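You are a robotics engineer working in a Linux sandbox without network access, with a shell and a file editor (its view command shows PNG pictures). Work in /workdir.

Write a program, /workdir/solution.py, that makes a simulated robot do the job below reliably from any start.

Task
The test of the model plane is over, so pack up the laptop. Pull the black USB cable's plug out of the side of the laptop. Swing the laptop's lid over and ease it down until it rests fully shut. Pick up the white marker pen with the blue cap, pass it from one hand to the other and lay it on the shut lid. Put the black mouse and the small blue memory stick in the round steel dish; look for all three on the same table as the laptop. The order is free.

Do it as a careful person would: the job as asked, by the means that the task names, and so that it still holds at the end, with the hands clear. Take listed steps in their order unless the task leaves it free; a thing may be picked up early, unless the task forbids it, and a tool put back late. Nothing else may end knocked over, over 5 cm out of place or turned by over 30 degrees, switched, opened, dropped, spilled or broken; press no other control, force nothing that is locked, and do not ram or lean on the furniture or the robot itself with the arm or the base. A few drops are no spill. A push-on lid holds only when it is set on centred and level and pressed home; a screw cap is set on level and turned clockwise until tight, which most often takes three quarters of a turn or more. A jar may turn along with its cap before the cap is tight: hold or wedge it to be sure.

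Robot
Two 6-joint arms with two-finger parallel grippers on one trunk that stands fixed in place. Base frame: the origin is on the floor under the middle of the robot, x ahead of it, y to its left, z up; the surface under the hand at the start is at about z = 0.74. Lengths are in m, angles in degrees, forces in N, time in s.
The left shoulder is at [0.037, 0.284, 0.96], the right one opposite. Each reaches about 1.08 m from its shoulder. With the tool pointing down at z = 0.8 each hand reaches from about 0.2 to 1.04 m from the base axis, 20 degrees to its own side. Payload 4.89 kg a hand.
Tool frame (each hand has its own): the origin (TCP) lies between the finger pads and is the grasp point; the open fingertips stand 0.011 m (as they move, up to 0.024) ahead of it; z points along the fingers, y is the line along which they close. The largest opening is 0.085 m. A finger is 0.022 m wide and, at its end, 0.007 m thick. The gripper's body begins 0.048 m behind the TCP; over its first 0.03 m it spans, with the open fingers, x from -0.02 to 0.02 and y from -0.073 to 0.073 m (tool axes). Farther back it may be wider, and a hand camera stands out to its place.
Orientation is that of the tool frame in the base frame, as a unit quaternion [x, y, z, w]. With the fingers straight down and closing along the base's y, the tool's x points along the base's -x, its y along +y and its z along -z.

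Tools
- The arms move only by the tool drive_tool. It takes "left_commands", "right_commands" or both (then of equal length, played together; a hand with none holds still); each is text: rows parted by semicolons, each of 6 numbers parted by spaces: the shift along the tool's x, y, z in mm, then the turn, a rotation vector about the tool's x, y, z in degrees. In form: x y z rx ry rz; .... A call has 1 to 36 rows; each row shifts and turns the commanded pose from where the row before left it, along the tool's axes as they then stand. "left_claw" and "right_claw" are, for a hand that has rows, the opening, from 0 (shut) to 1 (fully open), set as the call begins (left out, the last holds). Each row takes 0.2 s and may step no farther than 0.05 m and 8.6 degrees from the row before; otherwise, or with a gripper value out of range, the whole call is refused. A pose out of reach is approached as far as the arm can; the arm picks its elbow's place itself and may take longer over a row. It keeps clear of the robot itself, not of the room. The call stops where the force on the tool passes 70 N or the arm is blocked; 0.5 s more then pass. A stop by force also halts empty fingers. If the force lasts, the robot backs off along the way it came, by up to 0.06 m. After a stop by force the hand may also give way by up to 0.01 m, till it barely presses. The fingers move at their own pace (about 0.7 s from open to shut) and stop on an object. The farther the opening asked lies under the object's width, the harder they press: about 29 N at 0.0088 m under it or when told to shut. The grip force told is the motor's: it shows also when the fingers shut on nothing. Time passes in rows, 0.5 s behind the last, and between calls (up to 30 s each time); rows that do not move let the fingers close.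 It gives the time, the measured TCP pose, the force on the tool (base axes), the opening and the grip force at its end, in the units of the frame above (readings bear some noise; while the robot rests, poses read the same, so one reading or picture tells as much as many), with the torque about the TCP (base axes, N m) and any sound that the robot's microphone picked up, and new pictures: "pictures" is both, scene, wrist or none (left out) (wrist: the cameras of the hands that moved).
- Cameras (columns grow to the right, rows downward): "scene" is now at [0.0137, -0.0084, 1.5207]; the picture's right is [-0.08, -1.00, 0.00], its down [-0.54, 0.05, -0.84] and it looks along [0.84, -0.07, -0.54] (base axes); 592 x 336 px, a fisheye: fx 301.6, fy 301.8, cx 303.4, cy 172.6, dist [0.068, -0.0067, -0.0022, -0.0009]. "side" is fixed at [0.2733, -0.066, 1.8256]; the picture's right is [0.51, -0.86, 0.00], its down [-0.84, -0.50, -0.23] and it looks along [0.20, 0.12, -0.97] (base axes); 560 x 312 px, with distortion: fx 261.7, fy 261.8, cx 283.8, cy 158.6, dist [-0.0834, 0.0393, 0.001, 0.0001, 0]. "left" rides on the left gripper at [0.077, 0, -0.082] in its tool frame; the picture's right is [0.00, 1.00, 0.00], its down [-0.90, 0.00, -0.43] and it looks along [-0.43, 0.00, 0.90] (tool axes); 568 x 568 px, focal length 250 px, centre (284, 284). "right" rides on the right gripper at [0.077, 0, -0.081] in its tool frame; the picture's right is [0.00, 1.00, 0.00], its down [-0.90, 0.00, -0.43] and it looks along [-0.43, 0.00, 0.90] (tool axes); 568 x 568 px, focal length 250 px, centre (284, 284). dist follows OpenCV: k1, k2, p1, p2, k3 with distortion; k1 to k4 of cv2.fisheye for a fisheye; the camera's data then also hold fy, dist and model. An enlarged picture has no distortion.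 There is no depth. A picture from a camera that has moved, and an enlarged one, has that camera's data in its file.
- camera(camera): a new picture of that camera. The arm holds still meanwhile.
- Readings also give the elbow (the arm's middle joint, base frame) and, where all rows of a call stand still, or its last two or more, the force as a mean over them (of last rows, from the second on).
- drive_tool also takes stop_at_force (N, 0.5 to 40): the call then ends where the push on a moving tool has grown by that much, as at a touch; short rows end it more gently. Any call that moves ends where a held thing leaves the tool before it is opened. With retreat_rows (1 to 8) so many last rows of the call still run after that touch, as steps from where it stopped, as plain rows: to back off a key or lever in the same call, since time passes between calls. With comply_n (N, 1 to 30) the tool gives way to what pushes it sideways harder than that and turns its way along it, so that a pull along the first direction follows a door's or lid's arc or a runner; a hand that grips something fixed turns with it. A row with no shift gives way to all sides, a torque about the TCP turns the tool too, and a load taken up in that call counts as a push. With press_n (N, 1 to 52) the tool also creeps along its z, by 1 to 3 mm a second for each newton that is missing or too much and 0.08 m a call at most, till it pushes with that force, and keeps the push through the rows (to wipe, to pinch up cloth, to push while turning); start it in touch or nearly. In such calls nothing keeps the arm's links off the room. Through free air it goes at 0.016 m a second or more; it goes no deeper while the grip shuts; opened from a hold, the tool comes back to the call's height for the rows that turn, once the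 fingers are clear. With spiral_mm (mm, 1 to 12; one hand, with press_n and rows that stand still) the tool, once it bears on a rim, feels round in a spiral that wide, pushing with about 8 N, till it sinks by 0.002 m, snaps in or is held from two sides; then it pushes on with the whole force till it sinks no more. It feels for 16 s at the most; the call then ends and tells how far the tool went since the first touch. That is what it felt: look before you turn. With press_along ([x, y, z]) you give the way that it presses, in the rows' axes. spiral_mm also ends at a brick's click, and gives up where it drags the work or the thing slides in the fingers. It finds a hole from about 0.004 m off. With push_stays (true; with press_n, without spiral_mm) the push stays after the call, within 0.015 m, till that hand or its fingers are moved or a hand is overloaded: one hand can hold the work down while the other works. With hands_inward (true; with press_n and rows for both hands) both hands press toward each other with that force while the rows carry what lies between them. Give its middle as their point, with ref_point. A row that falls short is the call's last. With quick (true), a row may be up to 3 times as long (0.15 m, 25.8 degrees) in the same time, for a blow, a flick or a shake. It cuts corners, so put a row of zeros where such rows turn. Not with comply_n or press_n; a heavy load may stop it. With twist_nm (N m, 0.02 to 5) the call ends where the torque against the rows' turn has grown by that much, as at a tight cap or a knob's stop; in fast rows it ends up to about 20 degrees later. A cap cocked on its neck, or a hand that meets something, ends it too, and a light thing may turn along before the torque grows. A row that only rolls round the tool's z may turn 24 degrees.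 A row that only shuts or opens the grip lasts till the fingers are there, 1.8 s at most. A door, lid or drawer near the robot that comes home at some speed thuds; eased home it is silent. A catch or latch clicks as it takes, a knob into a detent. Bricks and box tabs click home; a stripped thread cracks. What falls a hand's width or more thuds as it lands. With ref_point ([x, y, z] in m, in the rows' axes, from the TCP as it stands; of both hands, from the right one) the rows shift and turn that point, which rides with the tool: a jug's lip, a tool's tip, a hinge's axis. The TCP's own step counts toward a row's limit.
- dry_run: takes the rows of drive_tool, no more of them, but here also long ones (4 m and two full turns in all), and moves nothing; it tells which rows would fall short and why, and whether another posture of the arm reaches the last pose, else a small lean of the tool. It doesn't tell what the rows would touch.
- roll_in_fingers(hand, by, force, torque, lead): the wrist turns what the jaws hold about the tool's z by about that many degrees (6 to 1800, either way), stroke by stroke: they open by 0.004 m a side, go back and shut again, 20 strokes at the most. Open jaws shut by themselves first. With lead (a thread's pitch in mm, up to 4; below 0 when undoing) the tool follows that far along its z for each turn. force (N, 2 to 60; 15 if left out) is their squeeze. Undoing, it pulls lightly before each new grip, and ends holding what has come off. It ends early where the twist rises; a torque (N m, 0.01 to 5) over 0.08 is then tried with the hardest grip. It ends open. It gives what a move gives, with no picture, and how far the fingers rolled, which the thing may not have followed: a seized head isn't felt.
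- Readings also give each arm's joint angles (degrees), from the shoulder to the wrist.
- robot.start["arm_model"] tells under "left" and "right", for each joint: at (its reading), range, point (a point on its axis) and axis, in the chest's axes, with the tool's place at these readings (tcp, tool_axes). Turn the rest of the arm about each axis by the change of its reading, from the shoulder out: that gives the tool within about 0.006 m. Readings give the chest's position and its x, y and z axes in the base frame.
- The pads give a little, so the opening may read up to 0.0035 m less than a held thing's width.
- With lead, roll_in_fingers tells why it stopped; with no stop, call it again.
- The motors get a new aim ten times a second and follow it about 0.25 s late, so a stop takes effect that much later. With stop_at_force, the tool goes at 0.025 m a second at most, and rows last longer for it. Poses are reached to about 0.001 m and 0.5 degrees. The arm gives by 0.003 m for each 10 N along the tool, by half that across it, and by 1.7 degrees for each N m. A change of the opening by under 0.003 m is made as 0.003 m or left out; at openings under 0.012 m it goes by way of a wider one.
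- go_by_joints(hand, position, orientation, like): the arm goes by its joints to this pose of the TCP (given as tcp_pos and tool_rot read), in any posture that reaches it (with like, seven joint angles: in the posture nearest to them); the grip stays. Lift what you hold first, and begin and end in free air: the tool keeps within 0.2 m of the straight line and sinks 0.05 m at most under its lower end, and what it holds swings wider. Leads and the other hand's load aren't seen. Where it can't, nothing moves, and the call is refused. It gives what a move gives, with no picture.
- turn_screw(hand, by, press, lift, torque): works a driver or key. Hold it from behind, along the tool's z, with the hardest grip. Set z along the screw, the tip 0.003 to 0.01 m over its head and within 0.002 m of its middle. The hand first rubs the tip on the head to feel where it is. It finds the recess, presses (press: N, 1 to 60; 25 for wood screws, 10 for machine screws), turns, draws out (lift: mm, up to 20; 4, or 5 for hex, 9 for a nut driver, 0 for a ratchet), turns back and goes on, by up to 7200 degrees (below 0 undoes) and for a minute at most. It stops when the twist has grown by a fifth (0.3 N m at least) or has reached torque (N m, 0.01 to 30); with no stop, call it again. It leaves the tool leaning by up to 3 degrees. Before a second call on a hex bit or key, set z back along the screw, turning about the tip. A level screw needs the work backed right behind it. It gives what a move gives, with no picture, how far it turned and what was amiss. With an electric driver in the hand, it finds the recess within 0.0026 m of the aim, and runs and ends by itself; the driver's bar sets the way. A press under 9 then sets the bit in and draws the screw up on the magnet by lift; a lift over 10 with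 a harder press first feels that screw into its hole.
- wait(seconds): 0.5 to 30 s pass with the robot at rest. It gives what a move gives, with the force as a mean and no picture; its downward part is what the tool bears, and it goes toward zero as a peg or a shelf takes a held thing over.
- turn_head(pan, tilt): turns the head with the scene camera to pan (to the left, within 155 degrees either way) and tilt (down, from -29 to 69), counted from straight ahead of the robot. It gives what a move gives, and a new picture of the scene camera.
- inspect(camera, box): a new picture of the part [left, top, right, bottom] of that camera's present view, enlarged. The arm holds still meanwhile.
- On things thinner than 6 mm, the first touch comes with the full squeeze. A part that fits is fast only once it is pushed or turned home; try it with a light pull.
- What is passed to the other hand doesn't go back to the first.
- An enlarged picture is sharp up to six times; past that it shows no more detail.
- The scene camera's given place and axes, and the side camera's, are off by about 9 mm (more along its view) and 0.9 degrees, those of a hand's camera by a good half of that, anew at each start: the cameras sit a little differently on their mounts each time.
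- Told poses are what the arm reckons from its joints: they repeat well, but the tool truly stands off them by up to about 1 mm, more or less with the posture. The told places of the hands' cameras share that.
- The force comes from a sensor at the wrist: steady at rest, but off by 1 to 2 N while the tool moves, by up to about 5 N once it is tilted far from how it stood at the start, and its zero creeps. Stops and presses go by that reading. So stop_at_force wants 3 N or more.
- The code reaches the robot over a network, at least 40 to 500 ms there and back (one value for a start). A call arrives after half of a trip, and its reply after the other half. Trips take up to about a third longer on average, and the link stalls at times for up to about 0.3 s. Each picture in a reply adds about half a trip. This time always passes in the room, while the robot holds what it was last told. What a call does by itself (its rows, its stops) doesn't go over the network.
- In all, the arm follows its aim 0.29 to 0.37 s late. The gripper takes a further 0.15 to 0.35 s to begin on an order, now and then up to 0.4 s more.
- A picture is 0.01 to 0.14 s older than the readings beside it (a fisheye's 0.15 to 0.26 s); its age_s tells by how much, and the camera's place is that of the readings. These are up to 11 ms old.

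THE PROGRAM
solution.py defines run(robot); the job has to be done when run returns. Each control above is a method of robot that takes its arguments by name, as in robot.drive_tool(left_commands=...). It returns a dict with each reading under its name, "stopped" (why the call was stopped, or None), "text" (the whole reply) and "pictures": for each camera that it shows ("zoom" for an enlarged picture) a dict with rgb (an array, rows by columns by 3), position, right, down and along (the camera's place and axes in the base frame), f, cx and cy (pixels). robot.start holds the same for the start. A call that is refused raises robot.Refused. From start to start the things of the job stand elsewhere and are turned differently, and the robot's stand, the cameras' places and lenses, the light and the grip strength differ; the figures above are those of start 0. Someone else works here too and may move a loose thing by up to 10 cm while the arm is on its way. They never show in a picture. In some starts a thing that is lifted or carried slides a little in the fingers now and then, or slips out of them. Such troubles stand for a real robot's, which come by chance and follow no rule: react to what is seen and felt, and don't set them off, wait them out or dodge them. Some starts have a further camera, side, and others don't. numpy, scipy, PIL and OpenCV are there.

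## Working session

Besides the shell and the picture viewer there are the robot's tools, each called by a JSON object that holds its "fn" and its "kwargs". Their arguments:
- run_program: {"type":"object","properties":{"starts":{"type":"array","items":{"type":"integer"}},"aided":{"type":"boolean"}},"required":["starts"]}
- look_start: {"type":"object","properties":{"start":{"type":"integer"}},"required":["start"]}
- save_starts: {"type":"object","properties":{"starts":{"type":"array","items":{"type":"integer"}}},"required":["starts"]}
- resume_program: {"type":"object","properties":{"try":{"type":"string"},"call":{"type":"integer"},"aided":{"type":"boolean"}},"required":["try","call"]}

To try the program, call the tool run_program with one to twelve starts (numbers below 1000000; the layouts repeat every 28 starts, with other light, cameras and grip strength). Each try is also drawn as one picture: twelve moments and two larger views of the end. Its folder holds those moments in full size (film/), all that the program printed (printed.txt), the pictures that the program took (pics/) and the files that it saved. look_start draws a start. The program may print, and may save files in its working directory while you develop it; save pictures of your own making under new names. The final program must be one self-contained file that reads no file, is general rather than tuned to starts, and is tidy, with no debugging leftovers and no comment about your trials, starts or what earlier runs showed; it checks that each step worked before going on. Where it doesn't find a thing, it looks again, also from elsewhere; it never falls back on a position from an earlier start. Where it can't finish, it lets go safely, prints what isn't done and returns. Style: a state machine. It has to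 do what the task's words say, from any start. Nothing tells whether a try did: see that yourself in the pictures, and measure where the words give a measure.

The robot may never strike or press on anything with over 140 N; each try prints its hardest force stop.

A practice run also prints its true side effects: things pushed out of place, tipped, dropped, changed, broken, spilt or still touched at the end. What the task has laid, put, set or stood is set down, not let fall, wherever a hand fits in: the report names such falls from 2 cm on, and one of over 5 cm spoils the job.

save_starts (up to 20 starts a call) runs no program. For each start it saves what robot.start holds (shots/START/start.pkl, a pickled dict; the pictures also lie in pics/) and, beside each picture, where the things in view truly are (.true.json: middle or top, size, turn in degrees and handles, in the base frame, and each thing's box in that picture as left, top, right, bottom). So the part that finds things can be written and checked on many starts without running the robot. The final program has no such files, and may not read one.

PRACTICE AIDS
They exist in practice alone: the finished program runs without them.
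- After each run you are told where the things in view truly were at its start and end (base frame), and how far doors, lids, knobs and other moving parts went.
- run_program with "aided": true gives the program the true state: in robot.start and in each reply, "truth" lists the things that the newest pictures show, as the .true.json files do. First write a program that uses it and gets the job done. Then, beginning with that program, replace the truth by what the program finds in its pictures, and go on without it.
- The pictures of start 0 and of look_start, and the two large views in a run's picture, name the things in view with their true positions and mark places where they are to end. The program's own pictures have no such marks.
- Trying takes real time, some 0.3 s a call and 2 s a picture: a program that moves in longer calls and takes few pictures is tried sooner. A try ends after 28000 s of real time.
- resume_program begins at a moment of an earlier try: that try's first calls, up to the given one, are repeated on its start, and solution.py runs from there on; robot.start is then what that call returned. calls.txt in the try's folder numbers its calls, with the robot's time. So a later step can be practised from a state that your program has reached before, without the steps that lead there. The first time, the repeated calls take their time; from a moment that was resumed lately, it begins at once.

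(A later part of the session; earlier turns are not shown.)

```bash
cd /workdir/dev && cat p4_job.py
```

```text
# ---------------------------------------------------------------- the job

class State(Enum):
    CHOOSE = auto()
    SHUT_LID = auto()
    SEARCH = auto()
    SURVEY = auto()
    SCOUT_DISH = auto()
    GRASP = auto()
    PULL = auto()
    LIFT = auto()
    STOW = auto()
    HAND_OVER = auto()
    LAY = auto()
    VERIFY = auto()
    RECOVER = auto()
    REVIEW = auto()
    DONE = auto()


LID = "lid"
CHORES = {LID: "shut the lid", STICK: "put the memory stick in the dish", MOUSE: "put the mouse in the dish",
          PLUG: "pull out the plug", MARKER: "pass the marker and lay it on the lid"}
ATTEMPTS = 7
LOOKOUTS = [(0, -0.3), (0.35, -0.15), (0, 0.3), (0.35, 0.25), (0, 0), (0.25, -0.5), (0.25, 0.55), (0, -0.6), (0, 0.6)]


class Job:
    """A state machine: each state is the method of its name, and gives the next state."""

    def __init__(self, robot):
        readings = dict(robot.start)
        self.refused = robot.Refused
        self.left, self.right = Hand(robot, "left", readings), Hand(robot, "right", readings)
        self.left.other, self.right.other = self.right, self.left
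        self.todo, self.given_up, self.attempts = list(CHORES), [], Counter()
        self.chore = self.hand = self.seen = None       # what is being done, by which hand, and where the thing lies
        self.laptop = self.dish = None
        self.surroundings, self.way_to_dish = [], []    # obstacles round the thing, and between lid and dish
        self.hands, self.last_seen = {}, {}             # for each thing: the hand that has it, and its last place
        self.false_leads, self.tried_grips, self.handled = defaultdict(list), defaultdict(list), set()
        self.stowed = {}                                # how things lie in the dish
        self.marker_passed = False
        self.reviews = self.failed_recoveries = 0

    def run(self):
        state = State.CHOOSE
        while state is not State.DONE:
            try:
                state = getattr(self, state.name.lower())()
            except (Setback, self.refused) as setback:
                print(f"{state.name}: {setback}")
                self.failed_recoveries += state is State.RECOVER
                state = State.RECOVER if self.failed_recoveries < 6 else State.DONE
        undone = [CHORES[chore] for chore in self.given_up + self.todo]
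        print("Not done: " + "; ".join(undone) + "." if undone else "The laptop is packed up.")

    # States that steer

    def choose(self):
        if not self.todo or LID in self.given_up:
            return State.REVIEW
        self.chore = self.todo[0]
        self.attempts[self.chore] += 1
        if self.attempts[self.chore] > ATTEMPTS:
            self.given_up.append(self.todo.pop(0))
            return State.CHOOSE
        return State.SHUT_LID if self.chore is LID else State.SEARCH

    def verify(self):
        if not self.is_done(self.chore):
            raise Setback(f"the pictures do not confirm the chore '{CHORES[self.chore]}'")
        self.todo.remove(self.chore)
        return State.CHOOSE

    def recover(self):
        """Draw empty fingers off, put back what is still held, and start the chore afresh."""
        for hand in sorted((self.left, self.right), key=lambda hand: hand.load is not None):
            hand.aim = hand.pose
            if hand.load:
                self.last_seen[hand.load.grip.thing] = hand.pose.pos
                hand.set_opening(0)
                if hand.holds(hand.load.grip.thing):
                    self.put_back(hand)
                hand.load = None
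            if hand.pose.pos[2] < FREE_HEIGHT - 0.03:
                hand.let_go(unit(UP - hand.pose.rot[:, 2]))
            hand.park()
        return State.CHOOSE

    def review(self):
        """Look over what has been done once more, take up what no longer holds, and draw the hands clear."""
        self.reviews += 1
        if self.reviews <= 3 and LID not in self.given_up:
            self.todo = [chore for chore in CHORES if chore not in self.given_up and not self.is_done(chore)]
            if self.todo:
                return State.CHOOSE
        self.left.park()
        self.right.park()
        return State.DONE

    # States that do the work

    def shut_lid(self):
        """Reach behind the lid with shut fingers, swing it over, and feel it come to rest."""
        self.laptop, lid_angle = self.find_laptop()
        hand = self.hand_at(self.laptop.pos)

        def fingers_on_lid(angle):
            tips = turn([0, 1, 0], angle) @ [0.02 - LID_LENGTH, 0, 0.005] + [0.011 * min(1, angle / 10), 0, 0]
            return self.laptop @ Pose(HINGE + tips + tip_lead(0) * UP, tool_axes())

        sweep = [fingers_on_lid(angle) for angle in (*range(lid_angle + 20, 12, -4), 12, 9, 7, 5, 4)]
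        hand.other.park()
        hand.move(hand.aim.at_height(max(hand.aim.pos[2], 1.08)), sweep[0].at_height(1.08), opening=0)
        hand.move(*sweep, tolerance=0.01)
        hand.feel(sweep[-1].shifted(-0.025 * UP), force=6)
        gap = hand.pose.pos[2] - tip_lead(0) - LID_TOP
        hand.move(hand.aim.shifted(0.05 * UP), step=0.02)
        if abs(gap) > 0.003:
            raise Setback(f"the fingers came to rest {1000 * gap:.0f} mm above a shut lid's height")
        return State.VERIFY

    def scout_dish(self):
        """Find the dish, and what stands between it and the laptop."""
        for picture, spot in self.look_around(self.last_seen.get(DISH)):
            dish = DISH.find([picture], spot, 0.28)
            if dish:
                middle = (dish.pos + self.laptop.pos) / 2
                self.way_to_dish = [HeightMap(self.hand.survey(middle), middle).obstacles(dish, DISH_GLARE)]
                self.dish, self.last_seen[DISH] = dish, dish.pos
                return State.GRASP
        raise Setback("the dish is nowhere to be seen")

    def search(self):
        """Look for the thing from one lookout after another, till a sighting is convincing."""
        thing, leads = self.chore, []

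        def promise(seen):
            return seen.score - 0.1 * sum(apart(seen.pos, pos) < 0.03 for pos in self.false_leads[thing])

        if thing in self.handled and thing is not MARKER and self.is_done(thing):
            return State.VERIFY
        if thing is PLUG:
            self.laptop = self.shut_laptop() or self.laptop
        for picture, spot in self.look_around(self.last_seen.get(thing)):
            leads += self.sightings(thing, [picture], spot, 0.28)
            if leads and max(map(promise, leads)) > thing.shape.least + 0.08:
                break
        if not leads:
            raise Setback(f"the {thing.name} is nowhere to be seen")
        self.seen = max(leads, key=promise)
        self.hand = self.hands.get(thing) or self.hand_at(self.seen.pos)
        return State.SURVEY

    def survey(self):
        """Measure where the thing lies and what stands round it."""
        thing, lead = self.chore, self.seen.pos
        pictures = self.hand.survey(lead)
        sightings = self.sightings(thing, pictures, lead, 0.12)
        if not sightings:
            self.false_leads[thing].append(lead)
            raise Setback(f"a closer look shows no {thing.name}")
        best = sightings[0]
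        support = self.support_at(best.pos)
        height = support if abs(best.pos[2] - support) < 0.006 else max(best.pos[2], TABLE)
        self.seen = Sighting([*best.pos[:2], height], best.yaw, best.score)
        self.surroundings = [HeightMap(pictures, lead).obstacles(self.seen, thing.size)]
        if apart(best.pos, self.last_seen.get(thing, best.pos)) > 0.01:
            self.tried_grips[thing].clear()
        self.hands[thing], self.last_seen[thing] = self.hand, best.pos
        return State.SCOUT_DISH if thing in (STICK, MOUSE) and not self.dish else State.GRASP

    def grasp(self):
        """Close in on the thing, watching that it stays where it is, and shut the fingers on it."""
        thing, hand, seen = self.chore, self.hand, self.seen
        flips = [Pose(rot=turn(UP, yaw)) for yaw in ((0,) if thing is PLUG else (0, 180))]
        ways = [(flip, grip.seen_from(flip)) for flip in flips for grip in thing.grips]
        flip, grip = min(ways, key=lambda way: self.grip_cost(seen @ way[0], way[1]))
        self.tried_grips[thing].append(grip)
        hand.travel(grip.lead_in(seen @ flip)[0].shifted(0.04 * UP), grip.opening)
        above, goal = grip.lead_in(self.close_look() @ flip)
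        hand.close_in(above)
        if thing is not PLUG:
            self.close_look()
        hand.close_in(goal)
        hand.set_opening(0)
        if not hand.holds(thing):
            raise Setback(f"the fingers did not get hold of the {thing.name}")
        hand.load = Load(grip, goal)
        self.handled.add(thing)
        return State.PULL if thing is PLUG else State.LIFT

    def pull(self):
        """One hand holds the laptop down while the other draws the plug straight out and lays it on the table."""
        hand, helper = self.hand, self.hand.other
        hand.load = None
        spot = self.laptop.at_height(LID_TOP) @ Pose([0.03, 0.06 * helper.side, tip_lead(0)], tool_axes(90 * hand.side))
        helper.travel(spot.shifted(0.015 * UP), 0)
        helper.feel(spot.shifted(-0.004 * UP))
        helper.drive([helper.aim] * 5, press_n=12, push_stays=True)
        hand.feel(hand.aim.shifted(-0.03 * self.seen.rot[:, 0]), force=40)
        helper.aim = helper.pose
        helper.park()
        hand.let_go()
        return State.VERIFY

    def lift(self):
        """Raise the thing a little, draw it out from under or beside anything, and bring it over the lid."""
        hand, grip = self.hand, self.hand.load.grip
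        raised, width = hand.aim.shifted(0.012 * UP), hand.opening

        def cost(shift):
            poses = [raised.shifted(share * shift) for share in (0.33, 0.67, 1)]
            return (max(crowding(self.surroundings, hand.parts(pose, width), 0.006) for pose in poses)
                    + crowding(self.surroundings, [grip.load_balls(poses[-1])], 0.005) + 0.03 * np.linalg.norm(shift))

        shifts = [length * heading(yaw) for length in (0, 0.01, 0.02, 0.035, 0.05) for yaw in range(0, 360, 30)]
        hand.move(raised, raised.shifted(min(shifts, key=cost)), step=0.008)
        if hand.opening < width - 0.002:
            raise Setback(f"the {grip.thing.name} is sliding out of the fingers")
        over_lid = self.laptop.apply([0, 0 if grip.thing is MARKER else 0.07 * hand.side, 0])
        middle = (hand.aim @ grip.pose().inverse()).pos
        self.carry(hand, hand.aim.shifted(over_lid - middle), LID_TOP, self.surroundings)
        if grip.thing is not MARKER:
            return State.STOW
        return State.LAY if self.marker_passed else State.HAND_OVER

    def stow(self):
        """Carry the thing over the dish, see that the dish is still there, and set the thing down in it."""
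        hand, grip = self.hand, self.hand.load.grip
        for _ in range(4):
            self.carry(hand, self.place_in_dish(hand, grip), DISH_RIM, self.way_to_dish)
            dish = DISH.find([hand.look()], self.dish.pos, 0.14)
            if not dish:
                higher = hand.within_reach(hand.aim.shifted(0.06 * UP))
                hand.move(higher, higher.shifted(0.17 * heading(self.yaw_at_dish(hand))), step=0.025)
                dish = DISH.find([hand.look()], self.dish.pos, 0.25)
            if not dish:
                break
            shift, self.dish, self.last_seen[DISH] = apart(dish.pos, self.dish.pos), dish, dish.pos
            if shift < 0.008:
                goal = self.place_in_dish(hand, grip)
                if apart(hand.pose.pos, goal.pos) > 0.01:
                    self.carry(hand, goal, DISH_RIM, self.way_to_dish)
                self.set_down(hand, goal)
                return State.VERIFY
        self.dish = None
        raise Setback("the dish is not where it was")

    def hand_over(self):
        """Low over the lid, one hand holds the marker out aslant; the other looks at it and takes the free end."""
        giver, taker = self.hand, self.hand.other
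        held, radius = giver.load.grip, MARKER.size[1] / 2
        grips = [Grip(MARKER, along, pitch, 0, 0.04, abs(along) + 0.001 * abs(pitch))
                 for along in np.arange(-0.055, 0.056, 0.005) for pitch in (0, -15, 15)]

        def facing(hand, roll=0):
            """The marker's frame, rolled about its axis so that its top faces this hand."""
            axis = Pose([*self.laptop.pos[:2], LID_TOP + 0.045], turn([1, 0, 0], -45 * hand.side - roll))
            return axis @ Pose(-radius * UP)

        def best_grip(frame):
            giver_body = [Body(np.vstack(giver.parts(giver.pose, giver.opening)))]
            return min(grips, key=lambda grip: grip.dislike + 20 * crowding(
                giver_body, taker.parts(frame @ grip.pose(), grip.opening), 0.018))

        giver.move(facing(giver, held.roll) @ held.pose(), step=0.02)
        frame = facing(taker)
        back = frame.rot[:, 2]
        taker.travel((frame @ best_grip(frame).pose()).shifted(0.08 * back), FULL_OPENING)
        yaws = [*range(-40, 41, 5), *range(140, 221, 5)]
        seen = MARKER.shape.find([taker.look()], (0, 0), 0.08, (0,), yaws, frame)
        if seen:
            frame = frame @ Pose(seen.pos, turn(UP, (seen.yaw + 90) % 180 - 90))
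        grip = best_grip(frame)
        goal = frame @ grip.pose()
        taker.move(goal.shifted(0.08 * back), goal.shifted(0.03 * back), opening=grip.opening)
        taker.close_in(goal)
        taker.set_opening(0)
        if not (taker.holds(MARKER) and giver.holds(MARKER)):
            raise Setback("the hands did not both get hold of the marker")
        taker.load = Load(grip, self.place_on_lid(grip))
        self.hand = self.hands[MARKER] = taker
        self.marker_passed = True
        giver.let_go(-giver.pose.rot[:, 2])
        giver.park()
        return State.LAY

    def lay(self):
        hand = self.hand
        goal = self.place_on_lid(hand.load.grip)
        hand.move(goal.shifted(0.025 * UP), step=0.02)
        self.set_down(hand, goal)
        return State.VERIFY

    # Looking

    def hand_at(self, point):
        return self.left if point[1] > 0 else self.right

    def look_around(self, first):
        """Pictures of the table, each with the spot that it is of, beginning with a likely one."""
        spots = [self.laptop.pos + [x, y, 0] for x, y in LOOKOUTS]
        for spot in spots if first is None else [first] + spots:
            yield self.hand_at(spot).look_at(spot), spot

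    def find_laptop(self):
        """The laptop and its lid's angle, seen from high above."""
        for spot in ((0.5, 0.1), (0.5, -0.15), (0.5, 0.35), (0.7, 0.1)):
            hand = self.hand_at(spot)
            hand.other.move(hand.other.aim.at_height(max(hand.other.aim.pos[2], 1.08)), tolerance=0.03)
            picture = hand.look_at(spot, (-0.12, 0, 0.52))
            for angle, shape in {**OPEN_LAPTOPS, 0: SHUT_LAPTOP}.items():
                laptop = shape.find([picture], spot, 0.25)
                if laptop:
                    return laptop, angle
        if self.laptop:
            return self.laptop, 110
        raise Setback("the laptop is nowhere to be seen")

    def shut_laptop(self):
        """The shut laptop, seen if possible by the hand that worked last, whose camera is calibrated."""
        hand = self.hand or self.hand_at(self.laptop.pos)
        return SHUT_LAPTOP.find([hand.look_at(self.laptop.pos)], self.laptop.pos, 0.15)

    def close_look(self):
        """Where the surveyed thing lies under the hand; if it has been moved, that is a setback."""
        thing, seen = self.chore, self.seen
        now = thing.shape.refine([self.hand.look()], np.append(seen.pos, seen.yaw))
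        if now.score < 0.6 * seen.score or apart(now.pos, seen.pos) > 0.007 or abs(now.yaw - seen.yaw) > 8:
            raise Setback(f"the {thing.name} no longer lies where it was")
        return now

    def on_lid(self, point):
        return (np.abs(self.laptop.inverse().apply(point)[:2]) < LAPTOP_HALF).all()

    def in_dish(self, point):
        return self.dish is not None and apart(point, self.dish.pos) < DISH_ROOM

    def support_at(self, point):
        return LID_TOP if self.on_lid(point) else DISH_FLOOR if self.in_dish(point) else TABLE

    def in_socket(self, plug):
        """Whether this plug points into a side of the laptop and is not yet clear of it."""
        local = self.laptop.inverse() @ plug
        gap = abs(local.pos[1]) - LAPTOP_HALF[1] - PLUG_LENGTH / 2
        pointing_in = -np.sign(local.pos[1]) * local.rot[1, 0] > 0.95
        return pointing_in and abs(local.pos[0]) < LAPTOP_HALF[0] and -0.012 < gap < 0.016

    def sightings(self, thing, pictures, around, reach):
        """Where the thing may be, the likeliest place first."""
        if thing is PLUG:
            depth, width = LAPTOP_HALF
            sides = [(self.laptop.apply([0, side * (width + 0.01), 0]), self.laptop.yaw - 90 * side)
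                     for side in (1, -1)]
            return [seen for middle, yaw in sides if apart(middle, around) < reach + depth
                    for seen in PLUG.shape.find_all(pictures, middle, depth, yaws=[yaw]) if self.in_socket(seen)]
        found = thing.shape.find_all(pictures, around, reach, (TABLE, LID_TOP))
        if thing is STICK:
            caps = [pen.apply([0.043, 0, 0]) for pen in MARKER.shape.find_all(pictures, around, reach + 0.03)]
            found = [seen for seen in found if all(apart(seen.pos, cap) > 0.025 for cap in caps)]
        return found

    def is_done(self, chore):
        """Whether the pictures show the chore's outcome; a second view is taken before the answer is no."""
        if chore is LID:
            laptop = self.shut_laptop()
            self.laptop = laptop or self.laptop
            return laptop is not None
        check = {PLUG: self.plug_is_out, MARKER: self.marker_is_on_lid}.get(chore, self.is_in_dish)
        hand = self.hands[chore]
        return any(check(chore, hand, np.array([-0.06, aside * hand.side, 0.31])) for aside in (0.0, 0.1))

    def plug_is_out(self, plug, hand, offset):
        picture = hand.look_at(self.last_seen[plug], offset)
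        self.laptop = SHUT_LAPTOP.find([picture], self.laptop.pos, 0.12) or self.laptop
        return not self.sightings(plug, [picture], self.last_seen[plug], 0.05)

    def marker_is_on_lid(self, marker, hand, offset):
        seen = marker.shape.find([hand.look_at(self.laptop.pos, offset)], self.laptop.pos, 0.2, (LID_TOP,))
        return self.marker_passed and seen and all(self.on_lid(seen.apply([end, 0, 0])) for end in (-0.06, 0.06))

    def is_in_dish(self, thing, hand, offset):
        picture = hand.look_at(self.last_seen[DISH], offset, self.yaw_at_dish(hand))
        self.dish = DISH.find([picture], self.last_seen[DISH], 0.2) or self.dish
        seen = self.dish and thing.shape.find([picture], self.dish.pos, DISH_ROOM, (DISH_FLOOR,), leniency=0.15)
        if seen and self.in_dish(seen.pos):
            self.stowed[thing] = self.dish.inverse() @ seen
            return True
        return False

    # Planning and handling

    def grip_cost(self, frame, grip):
        hand, poses = self.hand, grip.lead_in(frame)
        goal = self.place_in_dish(hand, grip) if grip.thing in (STICK, MOUSE) else self.place_on_lid(grip)
        cost = grip.dislike + 100 * hand.overreach(poses[-1]) + 30 * hand.overreach(goal, spare=0.01)
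        cost += 0.0003 * abs(hand.posture(poses[-1]).twist - hand.posture(goal).twist)
        cost += 0.1 * sum((grip.along == tried.along) + (grip.pitch == tried.pitch)
                          for tried in self.tried_grips[grip.thing])
        return cost + 100 * max(crowding(self.surroundings, hand.parts(pose, grip.opening), 0.006) for pose in poses)

    def yaw_at_dish(self, hand):
        """The yaw, with the camera on the far side, at which the arm reaches farthest toward the dish."""
        return bearing(hand.shoulder - self.last_seen[DISH]) - 16 * hand.side

    def place_in_dish(self, hand, grip):
        """The tool pose that lays the thing to one side of the dish's middle, within reach and clear of the rest."""
        aside = DISH_ROOM - grip.thing.size[1] / 2 - 0.016
        floors = [Pose([*self.dish.pos[:2], DISH_FLOOR], turn(UP, self.yaw_at_dish(hand) - change * hand.side))
                  for change in (0, 20, 40)]
        others = [Body(placed(thing.balls, self.dish @ pose))
                  for thing, pose in self.stowed.items() if thing is not grip.thing]

        def cost(goal):
            load_and_pads = [grip.load_balls(goal), hand.parts(goal, grip.thing.size[1])[0]]
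            return round(hand.overreach(goal) + 3 * crowding(others, load_and_pads, 0), 3)

        spots = [Pose([0.005, side * aside, 0]) for side in (-hand.side, hand.side)]
        return min((floor @ spot @ grip.pose() for floor in floors for spot in spots), key=cost)

    def place_on_lid(self, grip):
        return self.laptop.at_height(LID_TOP) @ grip._replace(roll=0).pose()

    def carry(self, hand, goal, floor, obstacles):
        """Take the load to above the goal, 2 cm over the floor or as much higher as the obstacles ask."""
        grip = hand.load.grip
        for height in np.arange(floor + 0.02 + grip.pose().pos[2], FREE_HEIGHT, 0.005):
            start, end = hand.aim.at_height(height), hand.within_reach(goal.at_height(height))
            if not any(crowding(obstacles, hand.parts(pose, hand.opening) + [grip.load_balls(pose)], 0.012)
                       for pose in hand.way(start, end, 0.01)[2:]):
                break
        hand.move(start, end, step=0.025)

    def set_down(self, hand, goal):
        """Lower the load till it is felt to rest, and let go of it."""
        hand.feel(goal.shifted(0.025 * UP), goal.shifted(-0.005 * UP))
        if hand.pose.pos[2] - goal.pos[2] > 0.02:
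            raise Setback("the thing met something on its way down")
        self.last_seen[hand.load.grip.thing] = goal.pos
        hand.let_go()

    def put_back(self, hand):
        """Set the load down where it came from or, if that way is barred, where the hand is."""
        try:
            if apart(hand.pose.pos, hand.load.origin.pos) > 0.01:
                self.carry(hand, hand.load.origin, DISH_RIM, self.surroundings + self.way_to_dish)
        finally:
            self.last_seen[hand.load.grip.thing] = hand.pose.pos
            if hand.holds(hand.load.grip.thing):
                hand.feel(hand.aim.at_height(TABLE))
            hand.let_go()


def run(robot):
    Job(robot).run()
```

```bash
cd /workdir/dev && cat p1_geometry.py p2_vision.py
```

```text
"""Pack up the laptop: shut the lid, stow stick and mouse in the dish, unplug, pass the marker onto the lid.

Everything is found with the hand cameras. Before a pick, the hand takes a ring of pictures; these calibrate
its camera and give a height map of the surroundings, against which the grasp and the way out are planned.
Lengths are in metres and angles in degrees, in the robot's base frame unless said otherwise.
"""

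import itertools
from collections import Counter, defaultdict, namedtuple
from enum import Enum, auto
from functools import lru_cache

import cv2
import numpy as np
from scipy import ndimage
from scipy.optimize import least_squares
from scipy.spatial import KDTree
from scipy.spatial.distance import cdist
from scipy.spatial.transform import Rotation

TABLE = 0.74
LID_TOP = TABLE + 0.0225
DISH_FLOOR = TABLE + 0.014
DISH_RIM = TABLE + 0.042
DISH_ROOM = 0.061                       # radius of the dish's floor
DISH_GLARE = (0.15, 0.15, 0.2)          # the space in which reflections in the steel pass for edges
LAPTOP_HALF = (0.11, 0.16)              # front to back, side to side
HINGE = np.array([0.107, 0.0, 0.018])   # from the table under the laptop's middle, in its axes
LID_LENGTH = 0.215
PLUG_LENGTH = 0.02                      # of the body by which it is held
WOOD_TINT = np.array([0.0, -0.15, -0.48])   # logarithms of the table's red, green and blue, relative to its red

FULL_OPENING = 0.085
CAMERA = np.array([0.077, 0.0, -0.082])
FREE_HEIGHT = TABLE + 0.22              # above this, a hand clears all but the open lid
STEEP_ROLL = 10                         # rolled farther, the upper finger barely gets round a thin thing
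UP = np.array([0.0, 0.0, 1.0])
POINTING_DOWN = np.diag([-1.0, 1.0, -1.0])


class Setback(Exception):
    """A step did not work out; its chore is taken up afresh."""


# ---------------------------------------------------------------- geometry

class Pose:
    """A place and an orientation."""

    def __init__(self, pos=(0, 0, 0), rot=np.eye(3)):
        self.pos, self.rot = np.asarray(pos, float), np.asarray(rot, float)

    def __matmul__(self, other):
        return Pose(self.apply(other.pos), self.rot @ other.rot)

    def apply(self, points):
        return np.asarray(points) @ self.rot.T + self.pos

    def inverse(self):
        return Pose(-self.pos @ self.rot, self.rot.T)

    def shifted(self, shift):
        return Pose(self.pos + shift, self.rot)

    def at_height(self, z):
        return Pose([self.pos[0], self.pos[1], z], self.rot)

    def rotation_vector(self):
        return Rotation.from_matrix(self.rot).as_rotvec()


BASE = Pose()


def unit(vector):
    return vector / max(np.linalg.norm(vector), 1e-9)


def rotation(vector):
    return Rotation.from_rotvec(vector).as_matrix()


def turn(axis, angle):
    return rotation(np.radians(angle) * np.asarray(axis, float))


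def heading(yaw):
    return np.array([np.cos(np.radians(yaw)), np.sin(np.radians(yaw)), 0.0])


def bearing(vector):
    return np.degrees(np.arctan2(vector[1], vector[0]))


def apart(a, b):
    """Distance as seen from above."""
    return np.hypot(a[0] - b[0], a[1] - b[1])


def tool_axes(yaw=0.0, pitch=0.0, roll=0.0):
    """Fingers down; pitch points them along the heading, away from the camera, and roll to its left."""
    return Rotation.from_euler("ZXY", [yaw, roll, -pitch], degrees=True).as_matrix() @ POINTING_DOWN


def swing(direction):
    """The rotation vector that takes straight down into this direction."""
    return unit(np.cross(-UP, direction)) * np.arccos(np.clip(-unit(direction)[2], -1, 1))


def ramp(value, low, high):
    return np.clip((value - low) / (high - low), 0, 1)


# ---------------------------------------------------------------- the gripper's shape

def tip_lead(opening):
    """How far the fingertips stand ahead of the TCP."""
    return np.sqrt(0.0575 ** 2 - (opening / 2 - 0.0057) ** 2) - 0.033


def bar(start, end, radius, half_breadth):
    """Balls (x, y, z, radius) that fill a link between two (y, z) points."""
    along = np.linspace(start, end, int(np.hypot(*np.subtract(end, start)) / radius) + 2)
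    across = np.linspace(radius - half_breadth, half_breadth - radius, int(2 * half_breadth / radius) - 1)
    return [(x, y, z, radius) for x in across for y, z in along]


@lru_cache(maxsize=64)
def gripper_parts(opening):
    """Pads, linkage, body and camera, each as balls in the tool frame."""
    gap, tip, share = opening / 2, tip_lead(opening), opening / FULL_OPENING
    knuckle = gap + 0.0255, tip - 0.051
    elbow = 0.055 + 0.011 * share - 0.004 * share ** 2, -0.0635 - 0.024 * share
    pad = np.array(bar((gap + 0.004, tip - 0.004), (gap + 0.004, tip - 0.036), 0.004, 0.011))
    links = np.array(bar((gap + 0.008, tip - 0.028), knuckle, 0.006, 0.0135)
                     + bar(knuckle, elbow, 0.006, 0.0135)
                     + bar(elbow, (0.031, -0.0835), 0.006, 0.0135)
                     + bar((gap + 0.0075, tip - 0.0445), (0.013, -0.0775), 0.006, 0.0195))
    body = [(0, y, -0.09, 0.028) for y in (-0.016, 0, 0.016)]
    body += [(0, 0, z, 0.04) for z in np.arange(-0.11, -0.2, -0.015)]
    camera = [(0.045, 0, -0.1, 0.02), (0.062, 0, -0.098, 0.02), (0.08, 0, -0.092, 0.024)]
    mirror = [1, -1, 1, 1]
    return [np.vstack([pad, pad * mirror]), np.vstack([links, links * mirror]), np.array(body), np.array(camera)]


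def placed(balls, pose):
    return np.column_stack([pose.apply(balls[:, :3]), balls[:, 3]])


# ---------------------------------------------------------------- pictures

def white_balance(rgb):
    """The gains for red, green and blue that give the table, the warmest large area in view, the colour of wood."""
    pixels = np.log(cv2.blur(rgb, (5, 5))[::3, ::3].reshape(-1, 3) + 5.0)
    tints = (pixels - pixels[:, :1])[(pixels[:, 1] > np.log(70)) & (pixels[:, 0] < np.log(255))]
    tints = tints[np.abs(tints[:, 1] - tints[:, 2] / 3) < 0.14]
    gains = np.exp(WOOD_TINT - np.median(tints[tints[:, 2] < np.percentile(tints[:, 2], 10) + 0.15], axis=0))
    return (gains / gains.min()).astype(np.float32)


class Picture:
    """A hand camera's picture, with its colours sorted and the robot's own parts masked."""

    def __init__(self, data, gains, mount, in_the_way):
        self.rgb, self.focal = data["rgb"], data["f"]
        self.centre = np.array([data["cx"], data["cy"]]) - 0.5
        self.told = Pose(data["position"], np.column_stack([data["right"], data["down"], data["along"]]))
        self.remount(np.zeros(6) if mount is None else mount)
        self.clear = self.mask(in_the_way, 18 if mount is None else 5)
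        self.colours = self.sort_colours(gains)

    def remount(self, mount):
        """Correct the told place by a shift and a rotation vector in the camera's axes."""
        self.pose = self.told @ Pose(mount[:3], rotation(mount[3:]))

    def project(self, points):
        local = (points - self.pose.pos) @ self.pose.rot
        return self.focal * local[..., :2] / np.maximum(local[..., 2:], 1e-3) + self.centre

    def rays(self, pixels):
        rays = np.column_stack([(pixels - self.centre) / self.focal, np.ones(len(pixels))]) @ self.pose.rot.T
        return rays / np.linalg.norm(rays, axis=1, keepdims=True)

    def mask(self, balls, margin):
        clear = np.full(self.rgb.shape[:2], 255, np.uint8)
        clear[int(0.82 * len(clear)):] = 0
        offsets = balls[:, :3] - self.pose.pos
        for pixel, offset, radius in zip(self.project(balls[:, :3]), offsets, balls[:, 3]):
            depth = offset @ self.pose.rot[:, 2]
            if depth > 2 * radius:
                size = self.focal * radius * np.linalg.norm(offset) / depth ** 2 + margin
                cv2.circle(clear, tuple(int(v) for v in pixel), int(size), 0, -1)
        return clear

    def sort_colours(self, gains):
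        """For each kind of surface, how much each pixel looks like it; the table sets the scale of brightness."""
        smooth = cv2.GaussianBlur(np.float32(self.rgb), (0, 0), 0.6)
        red, green, blue = cv2.split(np.minimum((smooth + 5) * gains, 260))
        warm = np.maximum(np.log(blue / red) / WOOD_TINT[2], np.log(blue / green) / (WOOD_TINT[2] - WOOD_TINT[1]))
        woody = ramp(warm, 0.35, 0.75) * ramp(np.abs(np.log(green / red) - WOOD_TINT[1]), 0.33, 0.2)
        table = (self.clear > 0) & (woody > 0.9) & (green > 70)
        table_light = np.median(green[table]) if table.mean() > 0.02 else 185
        light = green / table_light
        dark = ramp(light, 0.42, 0.26)
        greenish = (green - red) / np.maximum(blue - red, 1)
        bluish = (ramp(np.log(blue / red), 0.15, 0.4) * ramp(np.abs(greenish - 0.28), 0.3, 0.18)
                  * ramp(blue / table_light, 0.25, 0.4))
        spread = np.log(np.maximum.reduce([red, green, blue]) / np.minimum.reduce([red, green, blue]))
        grey = ramp(spread, 0.5, 0.3) * ramp(warm, 0.75, 0.35) * (1 - dark)
        wood = woody * (1 - dark)
        kinds = {"dark": dark, "wood": wood, "blue": bluish, "grey": grey, "white": grey * ramp(light, 0.5, 0.8),
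                 "ground": np.minimum(wood + grey, 1)}
        return {name: np.dstack([np.uint8(amount * self.clear), self.clear]) for name, amount in kinds.items()}

    def sample(self, kind, points):
        """For each row of points: how many of them show this kind of surface, and how many are in view."""
        pixels = np.float32(self.project(points))
        amount, seen = cv2.remap(self.colours[kind.split()[-1]], pixels, None, cv2.INTER_LINEAR).sum(1).T / 255
        return seen - amount if kind.startswith("not ") else amount, seen


def corner_features(picture):
    grey = cv2.cvtColor(picture.rgb, cv2.COLOR_RGB2GRAY)
    enlarged = cv2.resize(grey, None, fx=1.5, fy=1.5, interpolation=cv2.INTER_CUBIC)
    sift = cv2.SIFT_create(2500, contrastThreshold=0.02, enable_precise_upscale=True)
    corners, looks = sift.detectAndCompute(enlarged, cv2.resize(picture.clear, None, fx=1.5, fy=1.5))
    if len(corners) < 2:
        raise Setback("a picture shows nothing")
    return (np.array([corner.pt for corner in corners]) + 0.5) / 1.5 - 0.5, np.sqrt(looks / looks.sum(1, keepdims=True))


def cross_rays(first, first_pixels, second, second_pixels):
    """For matched pixels: the height at which their rays pass each other, and their miss in pixels."""
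    a, b = first.rays(first_pixels), second.rays(second_pixels)
    normal, base = np.cross(a, b), second.pose.pos - first.pose.pos
    square = np.maximum((normal ** 2).sum(1), 1e-9)
    along_a, along_b = [(np.cross(base, other) * normal).sum(1) / square for other in (b, a)]
    miss = normal @ base / np.sqrt(square) / np.hypot(along_a, along_b) * first.focal
    return first.pose.pos[2] + along_a * a[:, 2], miss


def calibrate(pictures):
    """How the camera truly sits on its mount: the correction that makes the rays to matched features meet."""
    matches = []
    for (first, (pixels_a, looks_a)), (second, (pixels_b, looks_b)) in itertools.combinations(
            [(picture, corner_features(picture)) for picture in pictures], 2):
        unlike = np.sqrt(np.maximum(2 - 2 * looks_a @ looks_b.T, 0))
        partner, (best, next_best) = unlike.argmin(1), np.partition(unlike, 1, axis=1)[:, :2].T
        sure = (best < 0.8 * next_best) & (unlike.argmin(0)[partner] == np.arange(len(partner)))
        a, b = pixels_a[sure], pixels_b[partner[sure]]
        height, miss = cross_rays(first, a, second, b)
        fair = (np.abs(miss) < 14) & (height > TABLE - 0.06) & (height < FREE_HEIGHT)
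        matches.append((first, a[fair], second, b[fair]))

    def misses(mount):
        for picture in pictures:
            picture.remount(mount)
        return np.concatenate([cross_rays(*match)[1] for match in matches] + [mount[:3] * 60, mount[3:] * 30])

    mount = np.zeros(6)
    for tolerance in (2.0, 0.4):
        mount = least_squares(misses, mount, loss="cauchy", f_scale=tolerance, x_scale=0.005).x
    if (np.abs(misses(mount)) < 1).sum() < 150:
        raise Setback("too few features to calibrate the camera")
    return mount


# ---------------------------------------------------------------- finding things by their looks

class Sighting(Pose):
    """Where a shape was seen: on its support under its middle, turned by yaw."""

    def __init__(self, pos, yaw, score):
        super().__init__(pos, turn(UP, yaw))
        self.yaw, self.score = yaw, score


def region(inside, step, height, reach=0.2):
    """Grid points at a height, for which inside(x, y) holds."""
    line = (np.arange(-round(reach / step), round(reach / step)) + 0.5) * step
    x, y = np.meshgrid(line, line)
    keep = inside(x, y)
    return np.column_stack([x[keep], y[keep], np.full(keep.sum(), height)])


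def box(back, front, half_width):
    """How far (x, y) lies outside a rectangle."""
    return lambda x, y: np.maximum(np.maximum(back - x, x - front), np.abs(y) - half_width)


def band(outside, low, high, step, height):
    return region(lambda x, y: (outside(x, y) > low) & (outside(x, y) <= high), step, height)


class Shape:
    """A thing's looks, as parts: each a kind of surface, a weight, and points that show it."""

    def __init__(self, parts, grid, yaws, least):
        self.parts, self.grid, self.yaws, self.least = parts, grid, np.array(yaws, float), least
        self.radius = max(np.hypot(*points[:, :2].T).max() for _, _, points in parts)
        shuffle = np.random.default_rng(0).permutation
        self.sketch = [(kind, weight, shuffle(points)[:40]) for kind, weight, points in parts]

    @staticmethod
    def spread(points, places, frame):
        """The points for each of the places (x, y, z, yaw), which are given in the frame."""
        cos, sin = (f(np.radians(places[:, 3:])) for f in (np.cos, np.sin))
        x, y, z = points.T
        return frame.apply(np.stack([cos * x - sin * y + places[:, :1], sin * x + cos * y + places[:, 1:2],
                                     z + places[:, 2:3]], -1))

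    def scores(self, parts, pictures, places, frame):
        """How well all parts agree with the pictures; the worst pictures are left out, as it may be hidden there."""
        logs = np.zeros((len(pictures), len(places)))
        for kind, weight, points in parts:
            world = self.spread(points, places, frame)
            for row, picture in zip(logs, pictures):
                amount, seen = picture.sample(kind, world)
                row += weight * np.log(amount / np.maximum(seen, 0.35 * len(points)) + 0.05)
        each = np.exp(logs / sum(weight for _, weight, _ in parts)) - 0.05
        return np.sort(each, axis=0)[len(pictures) * 2 // 5:].mean(0)

    def seeds(self, pictures, around, reach, levels, yaws, frame):
        """The places to try; if there are very many, only those at which the first part's middle looks right."""
        kind, _, points = self.parts[0]
        anchor = points.mean(0)
        spots = np.vstack([region(lambda x, y: np.hypot(x, y) < reach, self.grid, level + anchor[2], reach)
                           for level in levels]) + [around[0], around[1], 0]
        if len(spots) * len(yaws) * len(pictures) > 40000:
            votes = sum(picture.sample(kind, frame.apply(spots)[:, None])[0] for picture in pictures)
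            spots = spots[votes > 0.3 * len(pictures)]
        return np.vstack([np.column_stack([spots - turn(UP, yaw) @ anchor, np.full(len(spots), yaw)]) for yaw in yaws])

    def refine(self, pictures, place, frame=BASE):
        """The best place near this one. More than two pictures also tell the height of the support."""
        steps = np.array([self.grid / 2, self.grid / 2, 0.003 * (len(pictures) > 2),
                          np.degrees(self.grid / 2 / self.radius) * (len(self.yaws) > 1)])
        moves = np.unique(np.array(list(itertools.product((-1, 0, 1), repeat=4))) * steps, axis=0)
        for _ in range(30):
            scores = self.scores(self.parts, pictures, place + moves, frame)
            move = moves[scores.argmax()]
            place = place + move
            if not move.any():
                moves = moves / 2
                if moves[:, 0].max() < 0.0002:
                    break
        return Sighting(place[:3], place[3], scores.max())

    def find_all(self, pictures, around, reach, levels=(TABLE,), yaws=None, frame=BASE, leniency=0.0):
        """The sightings within reach of a point, the best first."""
        least = self.least - leniency
        places = self.seeds(pictures, around, reach, levels, self.yaws if yaws is None else yaws, frame)
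        if not len(places):
            return []
        rough = np.concatenate([self.scores(self.sketch, pictures, lot, frame)
                                for lot in np.array_split(places, len(places) // 5000 + 1)])
        sightings = []
        while len(sightings) < 5 and rough.max() > 0.7 * least:
            place = places[rough.argmax()]
            sightings.append(self.refine(pictures, place, frame))
            alike = np.cos(np.radians(places[:, 3] - place[3])) > 0
            rough[alike & (apart(places.T, place) < 0.8 * self.radius)] = 0
        return sorted((seen for seen in sightings if seen.score > least), key=lambda seen: -seen.score)

    def find(self, *where, **how):
        return next(iter(self.find_all(*where, **how)), None)


def stick_shape():
    body, z = box(-0.029, 0.016, 0.009), 0.005
    return Shape([("blue", 2, band(body, -1, 0, 0.0015, z)),
                  ("not blue", 2, band(body, 0, 0.007, 0.0015, z)),
                  ("not wood", 0.5, band(box(0.017, 0.028, 0.005), -1, 0, 0.0015, z))], 0.005, range(0, 360, 15), 0.66)


def mouse_shape():
    """x points to the buttons, toward which it narrows."""
    def outline(x, y):
        return (np.abs(x / 0.047) ** 2.5 + np.abs(y / (0.0285 - 0.05 * x)) ** 2.5) ** 0.4

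    return Shape([("dark", 1, band(outline, 0, 1, 0.003, 0.009)),
                  ("dark", 1, band(outline, 0.75, 1, 0.002, 0.009)),
                  ("ground", 2, band(outline, 1, 1.25, 0.002, 0.009))], 0.008, range(0, 360, 15), 0.8)


def marker_shape():
    cap, barrel, end, z = box(0.019, 0.0675, 0.009), box(-0.06, 0.019, 0.008), box(-0.0675, -0.06, 0.008), 0.009

    def beside(x, y):
        return (np.abs(y) > 0.009) & (np.abs(y) < 0.016) & (barrel(x, 0) < 0)

    def rounded(points):
        over_barrel = np.abs(points[:, 0]) < 0.0675
        return points + UP * (over_barrel * np.sqrt(np.maximum(0.008 ** 2 - points[:, 1] ** 2, 0)))[:, None]

    return Shape([("blue", 1, rounded(band(cap, -1, 0, 0.002, z))),
                  ("blue", 0.4, rounded(band(end, -1, 0, 0.0015, z))),
                  ("white", 1, rounded(band(barrel, -1, 0, 0.002, z))),
                  ("not blue", 1, rounded(band(lambda x, y: np.minimum(cap(x, y), end(x, y)), 0, 0.007, 0.002, z))),
                  ("not white", 0.3, region(beside, 0.002, z))], 0.005, range(0, 360, 5), 0.58)


def plug_shape():
    """The origin is the middle of its body; x points to the socket."""
    half, z = PLUG_LENGTH / 2, 0.009

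    def beside(x, y):
        return (box(-half - 0.006, half - 0.002, 0.016)(x, y) < 0) & (np.abs(y) > np.where(x > -half, 0.008, 0.006))

    return Shape([("dark", 2, band(box(-half, half, 0.008), -1, 0, 0.001, z)),
                  ("dark", 0.5, band(box(-half - 0.01, -half, 0.003), -1, 0, 0.001, z)),
                  ("not dark", 2, region(beside, 0.001, z))], 0.003, range(0, 360, 10), 0.7)


def dish_shape():
    z = DISH_RIM - TABLE
    return Shape([("not wood", 0.5, band(np.hypot, 0, 0.06, 0.008, z)),
                  ("not wood", 1, band(np.hypot, 0.064, 0.075, 0.003, z)),
                  ("grey", 0.5, band(np.hypot, 0.056, 0.074, 0.005, z)),
                  ("wood", 1.5, band(np.hypot, 0.075, 0.086, 0.003, z))], 0.008, [0], 0.78)


def laptop_shape(lid_angle):
    """The laptop with its lid shut (0), or open far enough to show its screen; x points to the hinge."""
    depth, width = LAPTOP_HALF
    outline = box(-depth, depth, width)
    z = 0.015 if lid_angle else LID_TOP - TABLE
    rim, surround = band(outline, -0.012, 0, 0.004, z), band(outline, 0, 0.012, 0.004, z)
    if not lid_angle:
        return Shape([("grey", 1, band(outline, -1, 0, 0.015, z)), ("grey", 1.5, rim),
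                      ("not grey", 1.2, surround[surround[:, 0] > -depth]),
                      ("not grey", 0.3, surround[surround[:, 0] < -depth])], 0.014, range(-40, 41, 5), 0.8)
    screen = box(-LID_LENGTH / 2, LID_LENGTH / 2, width)
    lid = Pose(HINGE, turn([0, 1, 0], lid_angle)) @ Pose([-LID_LENGTH / 2, 0, 0])
    around_screen = band(screen, 0, 0.015, 0.005, 0)
    return Shape([("grey", 1, band(box(-depth, -0.02, width), -1, 0, 0.012, z)), ("grey", 1, rim),
                  ("not grey", 1, surround[surround[:, 0] < depth - 0.02]),
                  ("dark", 0.7, lid.apply(band(screen, -1, 0, 0.015, 0))),
                  ("dark", 0.7, lid.apply(band(screen, -0.015, 0, 0.005, 0))),
                  ("not dark", 1, lid.apply(around_screen))], 0.014, range(-40, 41, 5), 0.6)


DISH, SHUT_LAPTOP = dish_shape(), laptop_shape(0)
OPEN_LAPTOPS = {angle: laptop_shape(angle) for angle in (110, 95, 125)}


# ---------------------------------------------------------------- what stands in the way

class HeightMap:
    """The heights of the edges around a point, from pictures taken all round it. All under an edge counts as solid."""

    CELL, CELLS = 0.002, 240
    LEVELS = np.arange(TABLE - 0.009, TABLE + 0.18, 0.003)
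    WITNESSES = 4           # pictures that must show an edge
    LEAST_CLUSTER = 60      # edge pixels; fewer are a chance match

    def __init__(self, pictures, middle):
        self.corner = np.array(middle[:2]) - self.CELL * self.CELLS / 2
        images = [np.dstack([16 * np.sqrt(cv2.GaussianBlur(picture.rgb.astype(np.float32), (0, 0), 0.7)),
                             picture.clear / np.float32(255)]) for picture in pictures]
        agreement = np.array([self.agreement(pictures, images, level) for level in self.LEVELS])
        edges = [self.edge_cells(picture, image, agreement) for picture, image in zip(pictures, images)]
        votes = np.zeros(agreement.shape, np.uint8)
        for cells in edges:
            marked = np.zeros_like(votes)
            marked[tuple(cells)] = 1
            votes += ndimage.maximum_filter(marked, 3)
        cells = np.hstack(edges)
        cluster = ndimage.label(votes >= self.WITNESSES, np.ones((3, 3, 3)))[0][tuple(cells)]
        level, row, column = cells[:, (cluster > 0) & (np.bincount(cluster)[cluster] >= self.LEAST_CLUSTER)]
        self.heights = np.full((self.CELLS, self.CELLS), TABLE)
        np.maximum.at(self.heights, (row, column), self.LEVELS[level])

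    def agreement(self, pictures, images, level):
        """How alike the pictures' gradients are when all are laid onto the plane at this level."""
        total = own = count = 0
        for picture, image in zip(pictures, images):
            lens = np.array([[picture.focal, 0, picture.centre[0]], [0, picture.focal, picture.centre[1]], [0, 0, 1]])
            plane = np.column_stack([[0, self.CELL, 0], [self.CELL, 0, 0], [*self.corner, level] - picture.pose.pos])
            flat = cv2.warpPerspective(image, lens @ picture.pose.rot.T @ plane, (self.CELLS, self.CELLS),
                                       flags=cv2.INTER_LINEAR | cv2.WARP_INVERSE_MAP)
            seen = cv2.erode((flat[..., 3] > 0.99).astype(np.float32), np.ones((5, 5)))
            slope = np.dstack([cv2.Sobel(flat[..., :3], -1, *order, scale=1 / 8) for order in ((1, 0), (0, 1))])
            energy = np.einsum("ijk,ijk->ij", slope, slope)
            gain = seen / np.sqrt(cv2.GaussianBlur(energy, (0, 0), 2) + 25)
            total, own, count = total + slope * gain[..., None], own + energy * gain ** 2, count + seen
        shared = cv2.GaussianBlur(np.einsum("ijk,ijk->ij", total, total) - own, (0, 0), 1.2)
        return shared / np.maximum(count * (count - 1), 16) * (count >= self.WITNESSES)

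    def edge_cells(self, picture, image, agreement):
        """For each edge pixel, the cell (level, row, column) on its ray where the pictures agree best."""
        edges = cv2.Canny(np.uint8(image[..., :3].clip(0, 255)), 22, 45, L2gradient=True) & picture.clear
        rays = picture.rays(np.argwhere(edges)[:, ::-1])
        rays = rays[rays[:, 2] < -0.45]
        run = (self.LEVELS - picture.pose.pos[2]) / rays[:, 2:]
        rows, columns = [(picture.pose.pos[k] + rays[:, k:k + 1] * run - self.corner[k]) / self.CELL for k in (0, 1)]
        track = np.array([np.broadcast_to(np.arange(len(self.LEVELS)), run.shape), rows, columns])
        along = ndimage.map_coordinates(agreement, track, order=1)
        level, best = along.argmax(1), along.max(1)
        wholly_inside = (track[1:].min((0, 2)) > 0) & (track[1:].max((0, 2)) < self.CELLS - 1)
        good = (best > np.where(wholly_inside, 0.2, 0.45)) & (level < len(self.LEVELS) - 3)
        return np.rint(track[:, np.flatnonzero(good), level[good]]).astype(int)

    def obstacles(self, spared, size):
        """What else, besides the spared thing of this size, stands up from that thing's support."""
        spots = np.dstack([*np.indices(self.heights.shape) * self.CELL + self.corner[:, None, None], self.heights])
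        extent = [size[0] / 2 + 0.006, size[1] / 2 + 0.006, size[2] + 0.015]
        within = (np.abs(spared.inverse().apply(spots)) < extent).all(-1)
        standing = ~within & (self.heights > spared.pos[2] + 0.004)
        tops = spots[standing]
        return Terrain(np.vstack([tops[tops[:, 2] - drop > TABLE] - drop * UP for drop in np.arange(0, 0.18, 0.003)]))


class Terrain:
    """Obstacles made of points."""

    def __init__(self, points):
        self.tree = KDTree(points)

    def room(self, balls):
        """How far the balls stay from the nearest obstacle; beyond 2 cm, it may count as infinite."""
        distances, _ = self.tree.query(balls[:, :3], distance_upper_bound=balls[:, 3].max() + 0.02)
        return np.min(distances - balls[:, 3])


class Body:
    """An obstacle made of balls."""

    def __init__(self, balls):
        self.balls = balls

    def room(self, balls):
        return np.min(cdist(balls[:, :3], self.balls[:, :3]) - balls[:, 3:] - self.balls[:, 3])


def crowding(obstacles, parts, margin):
    """By how much the parts, taken together, come nearer to an obstacle than the margin."""
    return sum(max(margin - obstacle.room(balls), 0) for obstacle in obstacles for balls in parts)
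```

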